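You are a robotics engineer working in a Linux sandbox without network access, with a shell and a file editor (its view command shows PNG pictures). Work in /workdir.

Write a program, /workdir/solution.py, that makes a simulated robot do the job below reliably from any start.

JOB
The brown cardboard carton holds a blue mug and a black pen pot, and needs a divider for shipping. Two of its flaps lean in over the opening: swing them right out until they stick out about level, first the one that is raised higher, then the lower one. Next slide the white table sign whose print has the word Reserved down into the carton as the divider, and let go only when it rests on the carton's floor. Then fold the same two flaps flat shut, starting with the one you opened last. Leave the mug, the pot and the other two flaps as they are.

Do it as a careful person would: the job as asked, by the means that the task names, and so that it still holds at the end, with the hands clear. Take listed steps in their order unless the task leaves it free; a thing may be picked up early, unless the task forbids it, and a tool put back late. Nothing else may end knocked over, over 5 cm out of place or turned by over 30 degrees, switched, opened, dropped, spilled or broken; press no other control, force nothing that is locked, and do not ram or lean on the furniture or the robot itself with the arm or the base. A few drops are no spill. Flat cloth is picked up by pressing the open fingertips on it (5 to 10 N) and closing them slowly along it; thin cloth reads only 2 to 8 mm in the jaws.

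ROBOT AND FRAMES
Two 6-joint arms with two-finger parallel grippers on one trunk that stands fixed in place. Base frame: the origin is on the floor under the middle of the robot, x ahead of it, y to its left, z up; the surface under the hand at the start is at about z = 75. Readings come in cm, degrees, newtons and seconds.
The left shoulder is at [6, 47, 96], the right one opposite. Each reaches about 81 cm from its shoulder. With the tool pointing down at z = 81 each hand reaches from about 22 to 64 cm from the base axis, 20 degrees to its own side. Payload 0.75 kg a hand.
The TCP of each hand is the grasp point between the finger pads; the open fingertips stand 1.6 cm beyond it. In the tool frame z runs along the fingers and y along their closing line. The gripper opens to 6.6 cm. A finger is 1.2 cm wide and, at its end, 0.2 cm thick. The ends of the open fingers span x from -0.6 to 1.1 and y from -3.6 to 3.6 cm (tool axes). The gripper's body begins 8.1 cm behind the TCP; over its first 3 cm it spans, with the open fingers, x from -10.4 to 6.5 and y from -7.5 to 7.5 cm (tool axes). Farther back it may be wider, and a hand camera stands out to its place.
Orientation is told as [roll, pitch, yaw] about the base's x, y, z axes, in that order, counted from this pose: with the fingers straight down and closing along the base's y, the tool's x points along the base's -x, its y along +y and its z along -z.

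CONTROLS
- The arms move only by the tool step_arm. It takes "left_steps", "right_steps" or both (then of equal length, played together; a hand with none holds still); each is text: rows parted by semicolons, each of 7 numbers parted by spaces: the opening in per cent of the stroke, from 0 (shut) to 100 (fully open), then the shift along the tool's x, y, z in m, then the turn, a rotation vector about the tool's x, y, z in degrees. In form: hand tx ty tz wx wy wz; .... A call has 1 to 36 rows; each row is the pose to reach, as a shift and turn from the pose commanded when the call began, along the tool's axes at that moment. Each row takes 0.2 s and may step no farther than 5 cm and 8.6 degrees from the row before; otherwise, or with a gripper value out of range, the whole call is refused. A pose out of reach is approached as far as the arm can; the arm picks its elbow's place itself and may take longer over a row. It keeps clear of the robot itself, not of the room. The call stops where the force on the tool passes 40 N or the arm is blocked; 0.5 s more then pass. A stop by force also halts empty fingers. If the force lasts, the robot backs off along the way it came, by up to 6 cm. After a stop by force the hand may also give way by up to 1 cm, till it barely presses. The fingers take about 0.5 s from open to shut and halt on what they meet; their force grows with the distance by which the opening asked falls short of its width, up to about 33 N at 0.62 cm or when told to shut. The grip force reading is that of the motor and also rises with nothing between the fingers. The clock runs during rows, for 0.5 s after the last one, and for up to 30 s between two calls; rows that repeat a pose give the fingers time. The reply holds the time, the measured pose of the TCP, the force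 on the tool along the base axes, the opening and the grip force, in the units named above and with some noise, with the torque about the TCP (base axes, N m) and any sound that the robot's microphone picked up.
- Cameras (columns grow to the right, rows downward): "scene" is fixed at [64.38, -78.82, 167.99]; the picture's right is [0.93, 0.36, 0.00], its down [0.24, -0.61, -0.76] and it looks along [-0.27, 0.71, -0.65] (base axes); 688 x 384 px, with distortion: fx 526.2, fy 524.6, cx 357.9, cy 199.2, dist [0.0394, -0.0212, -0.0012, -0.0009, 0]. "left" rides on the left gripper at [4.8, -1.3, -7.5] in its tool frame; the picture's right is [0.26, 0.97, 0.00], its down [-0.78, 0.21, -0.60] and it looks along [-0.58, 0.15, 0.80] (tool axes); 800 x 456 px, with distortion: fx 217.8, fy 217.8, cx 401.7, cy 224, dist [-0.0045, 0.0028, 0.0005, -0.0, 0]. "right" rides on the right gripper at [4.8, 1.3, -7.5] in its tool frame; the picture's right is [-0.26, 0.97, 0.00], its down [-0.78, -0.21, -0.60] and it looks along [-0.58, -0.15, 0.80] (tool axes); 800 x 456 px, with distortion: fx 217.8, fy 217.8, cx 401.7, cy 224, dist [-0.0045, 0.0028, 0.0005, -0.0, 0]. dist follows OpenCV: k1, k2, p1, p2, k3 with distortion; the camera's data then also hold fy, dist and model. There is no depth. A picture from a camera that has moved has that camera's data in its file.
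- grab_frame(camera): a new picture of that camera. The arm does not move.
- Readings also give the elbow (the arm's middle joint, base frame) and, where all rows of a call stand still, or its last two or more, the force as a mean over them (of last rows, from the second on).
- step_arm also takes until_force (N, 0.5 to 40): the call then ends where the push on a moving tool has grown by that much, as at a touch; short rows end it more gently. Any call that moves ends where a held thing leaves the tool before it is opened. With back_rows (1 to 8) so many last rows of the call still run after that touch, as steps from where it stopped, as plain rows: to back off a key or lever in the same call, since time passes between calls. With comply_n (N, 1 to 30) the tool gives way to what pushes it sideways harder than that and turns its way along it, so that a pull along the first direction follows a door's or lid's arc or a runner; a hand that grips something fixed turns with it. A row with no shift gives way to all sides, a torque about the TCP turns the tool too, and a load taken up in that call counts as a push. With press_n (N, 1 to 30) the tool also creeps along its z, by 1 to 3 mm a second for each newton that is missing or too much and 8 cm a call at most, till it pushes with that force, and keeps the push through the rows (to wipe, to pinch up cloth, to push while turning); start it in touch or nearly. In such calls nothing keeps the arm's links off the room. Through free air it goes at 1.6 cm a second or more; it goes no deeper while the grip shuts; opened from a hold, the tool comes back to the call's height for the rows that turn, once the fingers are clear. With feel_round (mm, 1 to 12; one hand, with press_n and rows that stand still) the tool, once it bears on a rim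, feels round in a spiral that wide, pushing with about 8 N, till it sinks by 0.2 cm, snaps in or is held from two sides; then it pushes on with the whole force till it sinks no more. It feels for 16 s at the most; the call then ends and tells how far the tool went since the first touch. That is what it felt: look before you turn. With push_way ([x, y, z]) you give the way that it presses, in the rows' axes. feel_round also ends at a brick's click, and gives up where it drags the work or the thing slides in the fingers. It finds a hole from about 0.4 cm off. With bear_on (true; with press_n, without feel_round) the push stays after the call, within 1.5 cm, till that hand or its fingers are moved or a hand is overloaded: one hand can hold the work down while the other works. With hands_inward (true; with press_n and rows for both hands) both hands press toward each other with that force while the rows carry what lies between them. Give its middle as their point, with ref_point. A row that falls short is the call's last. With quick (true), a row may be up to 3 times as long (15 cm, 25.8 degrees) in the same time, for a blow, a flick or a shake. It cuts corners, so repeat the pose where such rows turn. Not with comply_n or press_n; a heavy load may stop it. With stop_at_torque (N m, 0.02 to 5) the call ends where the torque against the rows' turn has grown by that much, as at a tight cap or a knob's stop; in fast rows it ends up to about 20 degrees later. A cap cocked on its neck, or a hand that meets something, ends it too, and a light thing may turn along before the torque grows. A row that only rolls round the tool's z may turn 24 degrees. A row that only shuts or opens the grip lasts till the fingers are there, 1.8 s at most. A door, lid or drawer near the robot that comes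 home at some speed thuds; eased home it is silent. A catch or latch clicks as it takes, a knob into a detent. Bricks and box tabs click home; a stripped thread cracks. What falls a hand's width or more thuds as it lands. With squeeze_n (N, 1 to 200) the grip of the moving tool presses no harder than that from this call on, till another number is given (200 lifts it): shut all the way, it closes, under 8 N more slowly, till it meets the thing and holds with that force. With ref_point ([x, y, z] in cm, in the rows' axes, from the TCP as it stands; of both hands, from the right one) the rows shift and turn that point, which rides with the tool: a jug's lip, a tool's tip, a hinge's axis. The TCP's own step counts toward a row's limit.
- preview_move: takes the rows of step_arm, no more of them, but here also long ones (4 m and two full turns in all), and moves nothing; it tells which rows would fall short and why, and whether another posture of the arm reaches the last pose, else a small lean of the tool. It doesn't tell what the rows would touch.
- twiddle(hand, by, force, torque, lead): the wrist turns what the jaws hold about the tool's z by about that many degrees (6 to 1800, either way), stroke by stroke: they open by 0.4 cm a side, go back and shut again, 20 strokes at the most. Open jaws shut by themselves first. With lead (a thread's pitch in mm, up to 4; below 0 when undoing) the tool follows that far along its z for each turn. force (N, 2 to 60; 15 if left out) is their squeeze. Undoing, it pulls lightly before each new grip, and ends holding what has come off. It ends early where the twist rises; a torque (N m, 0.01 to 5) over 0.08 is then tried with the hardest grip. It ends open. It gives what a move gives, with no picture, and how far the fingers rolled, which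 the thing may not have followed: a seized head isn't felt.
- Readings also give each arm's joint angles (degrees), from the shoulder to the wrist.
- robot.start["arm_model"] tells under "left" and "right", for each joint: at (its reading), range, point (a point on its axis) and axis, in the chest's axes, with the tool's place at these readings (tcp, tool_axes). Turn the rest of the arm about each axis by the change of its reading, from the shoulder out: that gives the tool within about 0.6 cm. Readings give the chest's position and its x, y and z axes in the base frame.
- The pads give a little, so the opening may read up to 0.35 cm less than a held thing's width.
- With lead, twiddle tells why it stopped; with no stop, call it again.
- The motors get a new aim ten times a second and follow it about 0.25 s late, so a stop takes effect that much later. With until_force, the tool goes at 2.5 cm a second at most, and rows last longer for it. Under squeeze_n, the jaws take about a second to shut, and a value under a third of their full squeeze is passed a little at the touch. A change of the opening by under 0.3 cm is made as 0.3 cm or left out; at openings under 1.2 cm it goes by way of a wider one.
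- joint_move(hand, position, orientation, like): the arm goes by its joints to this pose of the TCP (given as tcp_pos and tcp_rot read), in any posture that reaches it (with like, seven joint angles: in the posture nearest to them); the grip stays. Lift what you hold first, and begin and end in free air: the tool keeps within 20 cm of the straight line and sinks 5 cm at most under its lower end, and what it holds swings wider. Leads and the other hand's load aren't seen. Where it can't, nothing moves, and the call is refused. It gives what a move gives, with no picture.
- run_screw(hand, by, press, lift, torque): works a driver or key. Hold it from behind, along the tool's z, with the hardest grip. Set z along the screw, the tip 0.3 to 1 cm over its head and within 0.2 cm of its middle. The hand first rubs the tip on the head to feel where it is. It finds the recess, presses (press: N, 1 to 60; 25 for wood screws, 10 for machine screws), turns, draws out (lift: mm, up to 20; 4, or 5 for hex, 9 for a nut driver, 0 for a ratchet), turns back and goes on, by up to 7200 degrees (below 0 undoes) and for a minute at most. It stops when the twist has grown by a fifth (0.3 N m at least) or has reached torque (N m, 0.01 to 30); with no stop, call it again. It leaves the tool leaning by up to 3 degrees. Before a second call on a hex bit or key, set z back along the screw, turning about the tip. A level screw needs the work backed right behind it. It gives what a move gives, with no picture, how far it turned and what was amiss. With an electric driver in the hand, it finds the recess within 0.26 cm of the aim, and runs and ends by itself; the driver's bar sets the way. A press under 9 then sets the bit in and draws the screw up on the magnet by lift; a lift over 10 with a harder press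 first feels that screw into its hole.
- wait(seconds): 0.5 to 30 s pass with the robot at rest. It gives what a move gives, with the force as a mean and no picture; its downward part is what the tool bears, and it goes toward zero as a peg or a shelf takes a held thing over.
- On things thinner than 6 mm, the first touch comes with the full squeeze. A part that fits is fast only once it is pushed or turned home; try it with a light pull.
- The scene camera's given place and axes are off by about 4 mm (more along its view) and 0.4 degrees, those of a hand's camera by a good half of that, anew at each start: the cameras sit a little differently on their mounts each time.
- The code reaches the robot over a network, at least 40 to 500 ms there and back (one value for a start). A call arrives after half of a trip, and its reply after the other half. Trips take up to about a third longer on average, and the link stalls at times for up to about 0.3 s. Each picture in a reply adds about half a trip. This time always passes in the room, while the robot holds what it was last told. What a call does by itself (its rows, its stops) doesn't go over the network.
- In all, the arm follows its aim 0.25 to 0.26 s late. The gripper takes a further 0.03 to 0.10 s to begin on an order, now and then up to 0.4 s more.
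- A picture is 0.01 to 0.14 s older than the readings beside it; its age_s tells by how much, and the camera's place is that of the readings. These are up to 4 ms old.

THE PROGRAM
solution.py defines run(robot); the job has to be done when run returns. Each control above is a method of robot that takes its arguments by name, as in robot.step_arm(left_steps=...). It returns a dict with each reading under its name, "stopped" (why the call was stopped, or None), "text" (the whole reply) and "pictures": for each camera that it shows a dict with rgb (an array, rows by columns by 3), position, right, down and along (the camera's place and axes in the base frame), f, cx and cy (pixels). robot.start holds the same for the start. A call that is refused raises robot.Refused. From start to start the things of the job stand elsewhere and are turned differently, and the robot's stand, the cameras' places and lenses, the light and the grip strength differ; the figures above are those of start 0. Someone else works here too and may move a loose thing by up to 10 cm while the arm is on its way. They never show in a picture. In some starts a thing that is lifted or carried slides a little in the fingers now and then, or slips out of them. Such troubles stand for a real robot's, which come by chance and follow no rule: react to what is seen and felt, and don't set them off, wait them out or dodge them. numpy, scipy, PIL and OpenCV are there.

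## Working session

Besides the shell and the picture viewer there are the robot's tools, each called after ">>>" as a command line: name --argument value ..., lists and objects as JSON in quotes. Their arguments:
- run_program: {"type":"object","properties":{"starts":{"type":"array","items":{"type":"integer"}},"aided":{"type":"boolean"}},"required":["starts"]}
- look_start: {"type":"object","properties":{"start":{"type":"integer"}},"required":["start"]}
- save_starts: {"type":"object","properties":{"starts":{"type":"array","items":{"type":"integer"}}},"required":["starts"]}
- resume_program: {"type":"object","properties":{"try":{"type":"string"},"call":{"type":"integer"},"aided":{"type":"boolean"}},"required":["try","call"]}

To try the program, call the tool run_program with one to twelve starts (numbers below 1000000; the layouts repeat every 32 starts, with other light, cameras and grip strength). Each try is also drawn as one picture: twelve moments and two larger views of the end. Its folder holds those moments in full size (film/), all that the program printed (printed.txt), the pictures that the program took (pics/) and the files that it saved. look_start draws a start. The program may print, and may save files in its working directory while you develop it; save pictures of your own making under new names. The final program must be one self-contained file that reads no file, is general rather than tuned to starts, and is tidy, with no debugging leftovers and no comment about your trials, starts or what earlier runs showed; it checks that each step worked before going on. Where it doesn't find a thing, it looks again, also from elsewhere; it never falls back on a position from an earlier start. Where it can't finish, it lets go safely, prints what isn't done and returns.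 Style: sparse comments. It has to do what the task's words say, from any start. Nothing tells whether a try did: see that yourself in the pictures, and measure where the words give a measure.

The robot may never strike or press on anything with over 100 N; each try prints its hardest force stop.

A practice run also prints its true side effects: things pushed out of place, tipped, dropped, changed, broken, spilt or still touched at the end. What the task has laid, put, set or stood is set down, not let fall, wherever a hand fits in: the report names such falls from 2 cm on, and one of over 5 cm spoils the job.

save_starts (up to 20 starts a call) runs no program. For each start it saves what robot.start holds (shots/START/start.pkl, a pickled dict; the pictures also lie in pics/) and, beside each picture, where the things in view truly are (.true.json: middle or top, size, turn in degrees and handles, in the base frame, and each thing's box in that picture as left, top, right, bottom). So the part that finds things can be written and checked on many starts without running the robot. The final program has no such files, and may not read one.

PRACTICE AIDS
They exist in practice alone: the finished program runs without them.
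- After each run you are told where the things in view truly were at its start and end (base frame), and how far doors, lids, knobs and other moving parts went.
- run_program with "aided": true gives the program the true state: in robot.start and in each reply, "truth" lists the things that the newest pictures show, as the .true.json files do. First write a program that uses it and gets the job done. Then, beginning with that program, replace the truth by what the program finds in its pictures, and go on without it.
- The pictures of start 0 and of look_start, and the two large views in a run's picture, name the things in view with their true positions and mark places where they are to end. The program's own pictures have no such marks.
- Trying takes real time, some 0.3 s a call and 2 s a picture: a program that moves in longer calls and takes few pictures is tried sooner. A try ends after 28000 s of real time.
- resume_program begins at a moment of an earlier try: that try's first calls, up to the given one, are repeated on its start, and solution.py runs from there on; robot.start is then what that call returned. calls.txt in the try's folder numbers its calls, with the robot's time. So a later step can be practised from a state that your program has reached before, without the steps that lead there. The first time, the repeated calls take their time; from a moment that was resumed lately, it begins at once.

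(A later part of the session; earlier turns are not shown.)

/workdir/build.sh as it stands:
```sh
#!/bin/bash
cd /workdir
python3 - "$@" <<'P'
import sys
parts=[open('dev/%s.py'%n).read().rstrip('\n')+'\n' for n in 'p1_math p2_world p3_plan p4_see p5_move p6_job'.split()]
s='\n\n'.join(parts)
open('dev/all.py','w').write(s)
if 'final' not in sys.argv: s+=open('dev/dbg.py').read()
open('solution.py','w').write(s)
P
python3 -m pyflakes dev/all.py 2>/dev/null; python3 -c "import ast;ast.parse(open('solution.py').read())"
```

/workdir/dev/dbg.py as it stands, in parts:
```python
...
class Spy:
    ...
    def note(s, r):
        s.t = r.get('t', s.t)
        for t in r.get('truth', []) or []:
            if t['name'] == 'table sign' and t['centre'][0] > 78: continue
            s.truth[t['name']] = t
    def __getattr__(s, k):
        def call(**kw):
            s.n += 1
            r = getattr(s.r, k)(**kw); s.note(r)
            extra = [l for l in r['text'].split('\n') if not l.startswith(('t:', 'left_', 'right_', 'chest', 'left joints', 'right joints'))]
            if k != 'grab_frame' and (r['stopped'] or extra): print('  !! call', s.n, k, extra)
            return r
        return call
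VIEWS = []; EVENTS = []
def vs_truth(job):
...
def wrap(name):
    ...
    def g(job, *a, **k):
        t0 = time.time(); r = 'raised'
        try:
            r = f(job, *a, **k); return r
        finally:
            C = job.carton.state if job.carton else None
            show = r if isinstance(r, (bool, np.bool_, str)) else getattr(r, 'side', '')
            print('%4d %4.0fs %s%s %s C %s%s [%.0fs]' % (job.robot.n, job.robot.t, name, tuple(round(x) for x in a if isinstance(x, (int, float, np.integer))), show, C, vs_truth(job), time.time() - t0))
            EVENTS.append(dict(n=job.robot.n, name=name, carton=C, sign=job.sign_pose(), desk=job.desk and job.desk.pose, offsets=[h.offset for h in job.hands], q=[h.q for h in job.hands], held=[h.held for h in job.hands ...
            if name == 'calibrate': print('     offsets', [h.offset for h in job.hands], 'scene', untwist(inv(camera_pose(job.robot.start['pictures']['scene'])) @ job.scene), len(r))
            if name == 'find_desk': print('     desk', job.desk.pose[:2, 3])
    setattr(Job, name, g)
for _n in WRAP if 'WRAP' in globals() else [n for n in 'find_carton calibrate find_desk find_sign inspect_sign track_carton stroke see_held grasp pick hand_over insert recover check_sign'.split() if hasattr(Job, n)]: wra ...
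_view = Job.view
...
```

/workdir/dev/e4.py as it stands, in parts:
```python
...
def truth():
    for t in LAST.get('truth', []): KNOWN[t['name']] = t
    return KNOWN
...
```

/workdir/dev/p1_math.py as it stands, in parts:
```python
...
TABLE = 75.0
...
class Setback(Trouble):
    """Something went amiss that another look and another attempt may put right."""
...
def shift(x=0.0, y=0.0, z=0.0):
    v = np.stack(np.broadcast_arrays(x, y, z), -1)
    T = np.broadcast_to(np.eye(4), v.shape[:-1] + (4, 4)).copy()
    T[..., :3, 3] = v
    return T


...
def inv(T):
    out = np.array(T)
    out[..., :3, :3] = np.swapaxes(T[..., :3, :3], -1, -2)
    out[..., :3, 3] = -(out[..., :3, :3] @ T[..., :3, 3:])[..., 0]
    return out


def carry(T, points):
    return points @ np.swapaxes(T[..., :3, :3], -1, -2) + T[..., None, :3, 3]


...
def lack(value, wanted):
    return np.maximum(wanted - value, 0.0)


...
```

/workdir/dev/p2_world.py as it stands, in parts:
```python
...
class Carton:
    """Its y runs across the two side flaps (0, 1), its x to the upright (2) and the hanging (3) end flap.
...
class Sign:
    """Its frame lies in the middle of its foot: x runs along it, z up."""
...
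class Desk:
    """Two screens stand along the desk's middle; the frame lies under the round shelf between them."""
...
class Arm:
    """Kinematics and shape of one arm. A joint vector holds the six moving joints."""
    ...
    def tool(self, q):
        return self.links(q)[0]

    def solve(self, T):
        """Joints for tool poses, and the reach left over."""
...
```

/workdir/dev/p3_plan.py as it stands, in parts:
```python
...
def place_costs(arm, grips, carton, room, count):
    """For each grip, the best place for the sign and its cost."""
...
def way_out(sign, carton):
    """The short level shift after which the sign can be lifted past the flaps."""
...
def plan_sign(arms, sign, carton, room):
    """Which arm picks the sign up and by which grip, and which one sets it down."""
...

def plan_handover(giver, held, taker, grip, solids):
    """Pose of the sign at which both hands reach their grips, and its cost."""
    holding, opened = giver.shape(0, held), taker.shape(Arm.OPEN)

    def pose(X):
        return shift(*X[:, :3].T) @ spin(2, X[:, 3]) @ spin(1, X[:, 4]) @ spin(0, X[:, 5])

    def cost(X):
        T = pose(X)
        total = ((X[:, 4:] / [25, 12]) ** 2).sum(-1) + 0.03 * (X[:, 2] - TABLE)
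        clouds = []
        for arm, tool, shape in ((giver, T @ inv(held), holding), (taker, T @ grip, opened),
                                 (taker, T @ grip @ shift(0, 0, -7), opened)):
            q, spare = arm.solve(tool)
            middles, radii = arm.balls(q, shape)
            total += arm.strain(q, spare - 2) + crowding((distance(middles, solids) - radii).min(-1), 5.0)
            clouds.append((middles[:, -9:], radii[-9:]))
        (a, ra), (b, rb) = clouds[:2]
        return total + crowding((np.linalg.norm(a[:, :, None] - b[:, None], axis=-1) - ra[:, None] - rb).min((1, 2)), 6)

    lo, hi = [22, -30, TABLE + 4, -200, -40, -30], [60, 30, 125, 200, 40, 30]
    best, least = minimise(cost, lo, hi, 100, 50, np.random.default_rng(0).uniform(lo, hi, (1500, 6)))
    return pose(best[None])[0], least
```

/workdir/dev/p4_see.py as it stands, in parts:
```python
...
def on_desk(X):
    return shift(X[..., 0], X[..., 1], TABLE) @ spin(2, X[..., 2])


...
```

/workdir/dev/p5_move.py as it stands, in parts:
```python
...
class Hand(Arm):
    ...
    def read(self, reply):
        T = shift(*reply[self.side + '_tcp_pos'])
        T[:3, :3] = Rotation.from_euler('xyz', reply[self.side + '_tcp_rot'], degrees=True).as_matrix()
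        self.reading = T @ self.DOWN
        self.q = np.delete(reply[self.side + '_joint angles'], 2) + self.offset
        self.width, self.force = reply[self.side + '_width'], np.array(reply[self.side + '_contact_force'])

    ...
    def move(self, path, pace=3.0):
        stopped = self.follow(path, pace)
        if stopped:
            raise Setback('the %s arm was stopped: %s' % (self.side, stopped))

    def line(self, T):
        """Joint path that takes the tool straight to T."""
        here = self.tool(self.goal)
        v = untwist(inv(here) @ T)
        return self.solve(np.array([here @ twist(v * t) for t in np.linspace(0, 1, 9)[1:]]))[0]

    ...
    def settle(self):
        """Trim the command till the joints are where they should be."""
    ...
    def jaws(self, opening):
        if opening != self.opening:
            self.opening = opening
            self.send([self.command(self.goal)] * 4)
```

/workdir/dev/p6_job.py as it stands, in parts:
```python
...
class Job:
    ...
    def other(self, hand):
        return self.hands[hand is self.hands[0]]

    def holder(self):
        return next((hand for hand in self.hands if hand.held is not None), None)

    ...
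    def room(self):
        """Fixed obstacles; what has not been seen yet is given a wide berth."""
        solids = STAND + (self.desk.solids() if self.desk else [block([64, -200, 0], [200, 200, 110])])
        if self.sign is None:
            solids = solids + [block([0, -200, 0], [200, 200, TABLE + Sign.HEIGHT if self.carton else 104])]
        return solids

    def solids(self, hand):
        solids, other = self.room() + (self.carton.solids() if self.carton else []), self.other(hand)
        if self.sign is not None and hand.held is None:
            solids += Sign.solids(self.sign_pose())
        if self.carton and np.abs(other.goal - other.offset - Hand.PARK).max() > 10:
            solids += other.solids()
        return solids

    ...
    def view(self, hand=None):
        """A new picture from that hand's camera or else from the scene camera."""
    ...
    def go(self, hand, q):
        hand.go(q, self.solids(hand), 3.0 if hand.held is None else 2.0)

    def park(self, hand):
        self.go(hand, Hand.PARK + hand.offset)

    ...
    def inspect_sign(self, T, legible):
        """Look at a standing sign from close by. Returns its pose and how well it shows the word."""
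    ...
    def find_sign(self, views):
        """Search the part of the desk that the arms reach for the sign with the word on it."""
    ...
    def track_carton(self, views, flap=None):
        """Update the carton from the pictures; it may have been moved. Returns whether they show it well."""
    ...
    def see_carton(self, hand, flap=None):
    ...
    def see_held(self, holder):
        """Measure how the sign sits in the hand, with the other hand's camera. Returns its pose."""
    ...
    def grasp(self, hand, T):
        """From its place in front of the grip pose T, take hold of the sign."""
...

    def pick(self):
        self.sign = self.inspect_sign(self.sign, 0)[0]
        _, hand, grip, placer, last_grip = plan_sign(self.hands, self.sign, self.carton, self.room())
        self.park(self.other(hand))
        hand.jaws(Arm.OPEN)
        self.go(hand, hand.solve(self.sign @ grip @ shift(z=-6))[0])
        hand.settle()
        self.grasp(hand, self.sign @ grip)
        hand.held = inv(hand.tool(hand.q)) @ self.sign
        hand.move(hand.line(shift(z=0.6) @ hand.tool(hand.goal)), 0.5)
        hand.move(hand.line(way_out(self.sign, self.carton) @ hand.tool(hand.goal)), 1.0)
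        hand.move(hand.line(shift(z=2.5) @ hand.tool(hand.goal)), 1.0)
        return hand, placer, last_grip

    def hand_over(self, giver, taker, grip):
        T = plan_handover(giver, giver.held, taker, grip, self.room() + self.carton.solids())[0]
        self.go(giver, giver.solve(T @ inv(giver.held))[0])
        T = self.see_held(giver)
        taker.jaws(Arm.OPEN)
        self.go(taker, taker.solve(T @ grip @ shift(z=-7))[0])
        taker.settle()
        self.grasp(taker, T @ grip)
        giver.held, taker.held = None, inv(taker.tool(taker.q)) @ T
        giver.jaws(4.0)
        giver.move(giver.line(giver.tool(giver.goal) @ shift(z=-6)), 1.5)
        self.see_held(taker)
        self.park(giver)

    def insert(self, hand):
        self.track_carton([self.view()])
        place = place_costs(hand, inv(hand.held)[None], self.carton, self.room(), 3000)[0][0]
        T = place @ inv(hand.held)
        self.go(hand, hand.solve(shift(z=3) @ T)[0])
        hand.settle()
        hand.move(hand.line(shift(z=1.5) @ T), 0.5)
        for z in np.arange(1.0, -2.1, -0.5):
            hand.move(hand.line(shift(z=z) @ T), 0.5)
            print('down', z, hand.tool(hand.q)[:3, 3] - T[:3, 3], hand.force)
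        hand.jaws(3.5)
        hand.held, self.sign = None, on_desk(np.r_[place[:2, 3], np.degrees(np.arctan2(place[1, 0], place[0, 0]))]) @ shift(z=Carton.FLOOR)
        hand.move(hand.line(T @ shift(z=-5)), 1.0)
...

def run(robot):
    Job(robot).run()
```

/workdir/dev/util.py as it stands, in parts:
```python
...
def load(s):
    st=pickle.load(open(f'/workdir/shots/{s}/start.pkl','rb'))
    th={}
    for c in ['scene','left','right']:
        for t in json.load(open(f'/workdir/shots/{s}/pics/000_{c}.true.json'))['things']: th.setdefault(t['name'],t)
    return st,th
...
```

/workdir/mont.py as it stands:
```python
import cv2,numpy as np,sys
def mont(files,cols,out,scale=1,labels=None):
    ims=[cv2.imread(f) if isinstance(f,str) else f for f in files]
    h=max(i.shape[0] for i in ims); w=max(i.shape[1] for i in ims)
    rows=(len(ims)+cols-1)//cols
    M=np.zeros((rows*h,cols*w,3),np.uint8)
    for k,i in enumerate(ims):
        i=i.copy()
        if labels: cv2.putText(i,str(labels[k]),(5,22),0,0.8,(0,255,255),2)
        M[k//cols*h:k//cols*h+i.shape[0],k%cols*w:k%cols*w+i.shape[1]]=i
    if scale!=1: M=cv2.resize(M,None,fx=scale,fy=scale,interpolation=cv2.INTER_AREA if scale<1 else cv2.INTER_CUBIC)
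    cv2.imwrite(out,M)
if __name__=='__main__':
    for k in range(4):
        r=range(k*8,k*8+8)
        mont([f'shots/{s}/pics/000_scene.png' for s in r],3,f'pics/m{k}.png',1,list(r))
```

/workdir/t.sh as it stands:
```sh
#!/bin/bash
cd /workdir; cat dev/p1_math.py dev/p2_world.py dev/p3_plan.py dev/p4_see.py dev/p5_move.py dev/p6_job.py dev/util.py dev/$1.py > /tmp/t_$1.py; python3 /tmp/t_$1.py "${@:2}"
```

View /workdir/runs/009_start1/film.png

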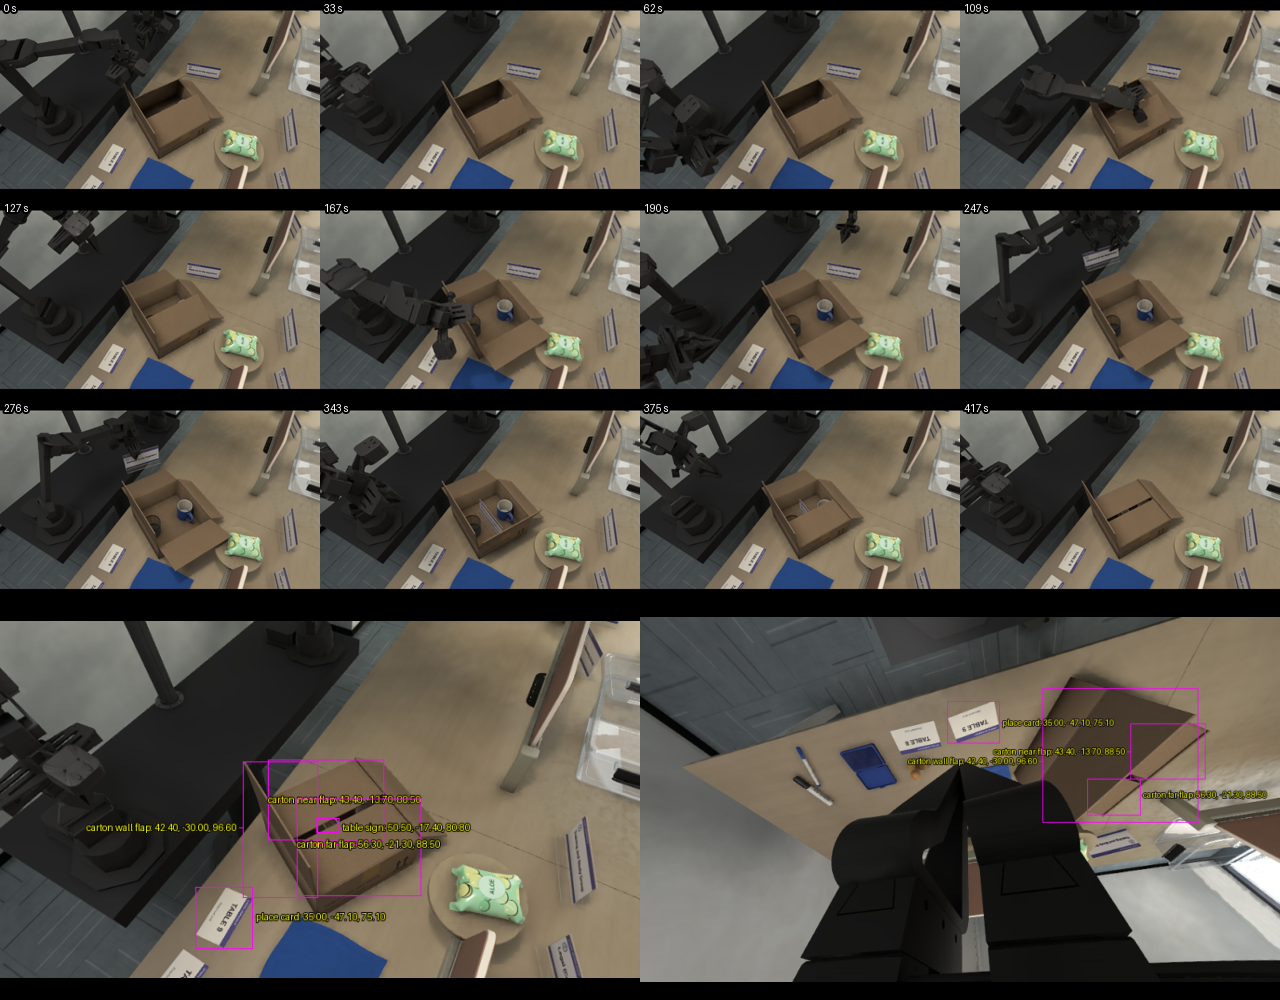

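```bash
cd /workdir && sed -n 30,60p runs/009_start1/calls.txt | cut -c1-160; ls runs/009_start1/pics | wc -l; python3 - <<'P'
import json
t=json.load(open('shots/1/pics/000_scene.true.json'))
for x in (t if isinstance(t,list) else t.get('things',t)):
    print(json.dumps(x)[:420])
P
cat dev/util.py
```

```text
30 95.5 s grab_frame
31 95.9 s grab_frame
32 103.1 s step_arm
33 109.5 s step_arm
34 109.6 s grab_frame
35 109.8 s grab_frame
36 116.9 s step_arm
37 118.9 s step_arm
38 120.1 s step_arm
39 125.3 s step_arm
40 126.5 s step_arm
41 126.7 s grab_frame
42 126.9 s grab_frame
43 137.8 s step_arm
44 139.4 s step_arm
45 139.5 s grab_frame
46 139.7 s grab_frame
47 145.0 s step_arm
48 148.0 s step_arm
49 149.2 s step_arm
50 155.4 s step_arm
51 156.6 s step_arm
52 156.7 s grab_frame
53 156.9 s grab_frame
54 167.1 s step_arm
55 169.9 s step_arm
56 170.1 s grab_frame
57 170.3 s grab_frame
58 171.7 s step_arm
59 172.5 s step_arm
60 173.7 s step_arm
100
{"name": "carton near flap", "centre": [40.9, -12.2, 94.0], "moves": "turns", "axis": [-0.51, -0.86, 0.0], "pivot": [37.5, -10.2, 88.5], "now": -35.1, "shut_open": [-90.0, 104.0], "box": [287, 138, 403, 192]}
{"name": "carton far flap", "centre": [57.0, -21.8, 91.9], "moves": "turns", "axis": [0.51, 0.86, 0.0], "pivot": [62.1, -24.8, 88.5], "now": -60.2, "shut_open": [-90.0, 72.0], "box": [315, 178, 452, 295]}
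{"name": "table sign", "centre": [52.6, 21.8, 80.4], "size": [20.0, 5.0, 10.8], "yaw": 14.0, "tilt": 0, "foot_top_z": [75.0, 85.7], "box": [399, 111, 475, 156]}
{"name": "carton wall flap", "centre": [42.3, -30.0, 96.6], "moves": "turns", "axis": [0.86, -0.51, 0.0], "pivot": [42.5, -29.6, 89.0], "now": 3.0, "shut_open": [-90.0, 3.0], "box": [265, 156, 340, 297]}
{"name": "pen pot", "centre": [44.9, -25.7, 80.3], "size": [8.0, 8.0, 9.8], "yaw": -121.0, "tilt": 0, "foot_top_z": [75.4, 85.2], "box": [313, 224, 331, 233]}
{"name": "open carton", "centre": [49.8, -17.5, 82.0], "size": [28.7, 29.0, 14.0], "yaw": -121.0, "tilt": 0, "foot_top_z": [75.0, 89.0], "box": [278, 149, 455, 320]}
{"name": "mug", "centre": [56.2, -10.3, 80.1], "size": [11.6, 7.8, 9.5], "yaw": -31.0, "tilt": 0, "foot_top_z": [75.4, 84.9], "handles": [[60.8, -13.0, 80.9]], "box": [382, 191, 399, 199]}
{"name": "carton room flap", "centre": [59.6, -1.0, 85.0], "moves": "turns", "axis": [-0.86, 0.51, 0.0], "pivot": [57.1, -5.4, 89.0], "now": 128.2, "shut_open": [-90.0, 128.0], "box": [384, 147, 482, 233]}
{"name": "place card", "centre": [35.0, -47.1, 75.1], "size": [12.7, 7.6, 0.0], "yaw": -85.0, "tilt": 0, "foot_top_z": [75.0, 75.1], "box": [210, 286, 271, 352]}
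import pickle,json,sys
sys.path.insert(0,'/workdir')
from mont import mont
def load(s):
    st=pickle.load(open(f'/workdir/shots/{s}/start.pkl','rb'))
    th={}
    for c in ['scene','left','right']:
        for t in json.load(open(f'/workdir/shots/{s}/pics/000_{c}.true.json'))['things']: th.setdefault(t['name'],t)
    return st,th
def true_carton(th):
    a,b=np.array(th['carton near flap']['pivot']),np.array(th['carton far flap']['pivot'])
    c=(a+b)/2; y=b-a
    yaw=np.degrees(np.arctan2(y[1],y[0]))-90
    if 'open carton' in th: c=(c+th['open carton']['centre'])/2
    return np.array([c[0],c[1],(yaw+180)%360-180])
def proj(pic,P):
    v=P-pic['position']; x=v@pic['right']/(v@pic['along']); y=v@pic['down']/(v@pic['along'])
    k1,k2,p1,p2,k3=pic['dist']; r=x*x+y*y; f=1+k1*r+k2*r*r
    return np.stack([pic['f']*(x*f+2*p1*x*y+p2*(r+2*x*x))+pic['cx'],pic['fy']*(y*f+p1*(r+2*y*y)+2*p2*x*y)+pic['cy']],-1)
def bright(rgb,g=0.7): return (255*(rgb[...,::-1]/255.)**g).astype(np.uint8)
def draw(view,lines,faces,pose=None,col=(0,255,0),im=None):
    im=bright(view.rgb).copy() if im is None else im
    pose=view.pose if pose is None else pose
    P,_=dots(lines,24); at,d=view.pixels(P,pose); ok=in_sight(P,pose[:3,3],faces)&(d>2)
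    for p in at[ok]: cv2.circle(im,tuple(int(round(v*16)) for v in p),10,col,-1,cv2.LINE_AA,4)
    return im
```

```bash
cd /workdir && python3 - <<'P'
import re
s=open('dev/p6_job.py').read()
a=s.index('    def pick(self):'); b=s.index('def run(robot):')
new='''    def pick(self):
        found = self.inspect_sign(self.sign, 0)[0]
        if found is None:
            self.sign = None
            self.find_sign([self.view()])
        else:
            self.sign = found
        _, hand, grip, placer, last_grip = plan_sign(self.hands, self.sign, self.carton, self.room())
        self.park(self.other(hand))
        hand.jaws(Arm.OPEN)
        self.go(hand, hand.solve(self.sign @ grip @ shift(z=-6))[0])
        hand.settle()
        self.view(hand), self.view()
        self.grasp(hand, self.sign @ grip)
        hand.held = inv(hand.tool(hand.q)) @ self.sign
        self.view(hand)
        hand.move(hand.line(shift(z=0.6) @ hand.tool(hand.goal)), 0.5)
        hand.move(hand.line(way_out(self.sign, self.carton) @ hand.tool(hand.goal)), 1.0)
        hand.move(hand.line(shift(z=2.5) @ hand.tool(hand.goal)), 1.0)
        return hand, placer, last_grip

    def hand_over(self, giver, taker, grip):
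        T = plan_handover(giver, giver.held, taker, grip, self.room() + self.carton.solids(), self.desk)[0]
        self.go(giver, giver.solve(T @ inv(giver.held))[0])
        T = self.see_held(giver)
        taker.jaws(Arm.OPEN)
        self.go(taker, taker.solve(T @ grip @ shift(z=-7))[0])
        taker.settle()
        self.grasp(taker, T @ grip)
        giver.held, taker.held = None, inv(taker.tool(taker.q)) @ T
        giver.jaws(4.0)
        giver.move(giver.line(giver.tool(giver.goal) @ shift(z=-6)), 1.5)

    def set_down(self, hand, place):
        """Lower the sign to that pose till it bears on what is under it, then let go."""
        T = place @ inv(hand.held)
        self.go(hand, hand.solve(shift(z=4) @ T)[0])
        hand.settle()
        hand.move(hand.line(shift(z=3) @ T), 0.5)
        heights = [hand.tool(hand.q)[2, 3] - T[2, 3]]
        for step, z in enumerate(np.arange(2.5, -4, -0.5), 1):
            hand.move(hand.line(shift(z=z) @ T), 0.5)
            heights.append(hand.tool(hand.q)[2, 3] - T[2, 3])
            print('down', z, hand.tool(hand.q)[:3, 3] - T[:3, 3], hand.force)
            if heights[-1] - heights[0] + 0.5 * step > 0.8 and heights[-2] - heights[-1] < 0.3:
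                break
        else:
            hand.move(hand.line(shift(z=4) @ T), 1.0)
            raise Setback('the sign did not come to rest')
        hand.move(hand.line(shift(z=z + 0.4) @ T), 0.5)
        self.view(hand)
        hand.jaws(3.5)
        hand.held, self.sign = None, on_desk(np.r_[place[:2, 3], np.degrees(np.arctan2(place[1, 0], place[0, 0]))]) @ shift(z=Carton.FLOOR)
        hand.move(hand.line(shift(z=heights[-1]) @ T @ shift(z=-5.5)), 1.0)

    def place_sign(self):
        hand, placer, grip = self.pick()
        if placer is not hand:
            self.hand_over(hand, placer, grip)
        self.see_held(placer)
        self.park(self.other(placer))
        self.track_carton([self.view()])
        self.set_down(placer, place_costs(placer, inv(placer.held)[None], self.carton, self.room(), 3000)[0][0])
        self.see_carton(placer)

    def insist(self, step, *args):
        for attempt in range(4):
            try:
                return step(*args)
            except Setback as setback:
                print('setback:', setback)
                for hand in self.hands:
                    self.view(hand)
                self.view()
                if attempt == 3 or self.holder():
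                    raise

    def run(self):
        self.insist(self.survey)
        order = np.argsort(-self.carton.angles[:2])
        for i in order:
            self.insist(self.swing, i, self.OPEN[i], 4.0)
        self.insist(self.place_sign)
        for i in order[::-1]:
            self.insist(self.swing, i, -90.0, 3.0)
        for hand in self.hands:
            self.park(hand)


'''
s=s[:a]+new+s[b:]
open('dev/p6_job.py','w').write(s)
s=open('dev/p3_plan.py').read()
s=s.replace("def plan_handover(giver, held, taker, grip, solids):","def plan_handover(giver, held, taker, grip, solids, desk):")
s=s.replace("""+ 0.03 * (X[:, 2] - TABLE)
""","""+ 0.03 * (X[:, 2] - TABLE)
        total += 0.02 * lack(carry(T, Sign.BALLS[:, :3])[..., 0].min(-1), desk.pose[0, 3] - Desk.HALF + 5) ** 2
""")
s=s.replace("lo, hi = [22, -30, TABLE + 4, -200, -40, -30], [60, 30, 125, 200, 40, 30]","lo, hi = [22, -35, TABLE + 4, -200, -40, -30], [65, 35, 125, 200, 40, 30]")
open('dev/p3_plan.py','w').write(s)
s=open('dev/dbg.py').read()
s=s.replace("hand_over insert recover","hand_over set_down recover")
s=s.replace("""            return r
        return call""","""            if k == 'step_arm' and PEEK[0] is not None:
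                g = s.r.grab_frame(camera='scene'); s.note(g); s.n += 1
                side = 'left' if 'left_steps' in kw else 'right'
                print('        peek', s.truth.get('carton %s flap' % ('near', 'far')[PEEK[0]], {}).get('now'), np.array(r[side + '_contact_force']))
            return r
        return call
PEEK = [None]""")
s=s.replace("""        try:
            r = f(job""","""        try:
            if name == 'track_carton' and job.robot.truth and INSTROKE[0] is not None and False: PEEK[0] = INSTROKE[0]
            if name == 'stroke': INSTROKE[0] = a[0]
            r = f(job""")
s=s.replace("""        finally:
            C =""","""        finally:
            if name == 'stroke': INSTROKE[0] = PEEK[0] = None
            C =""")
s=s.replace("VIEWS = []; EVENTS = []","VIEWS = []; EVENTS = []; INSTROKE = [None]")
s=s.replace("and False: PEEK",": PEEK")
open('dev/dbg.py','w').write(s)
P
./build.sh
```

```text
(no output)
```

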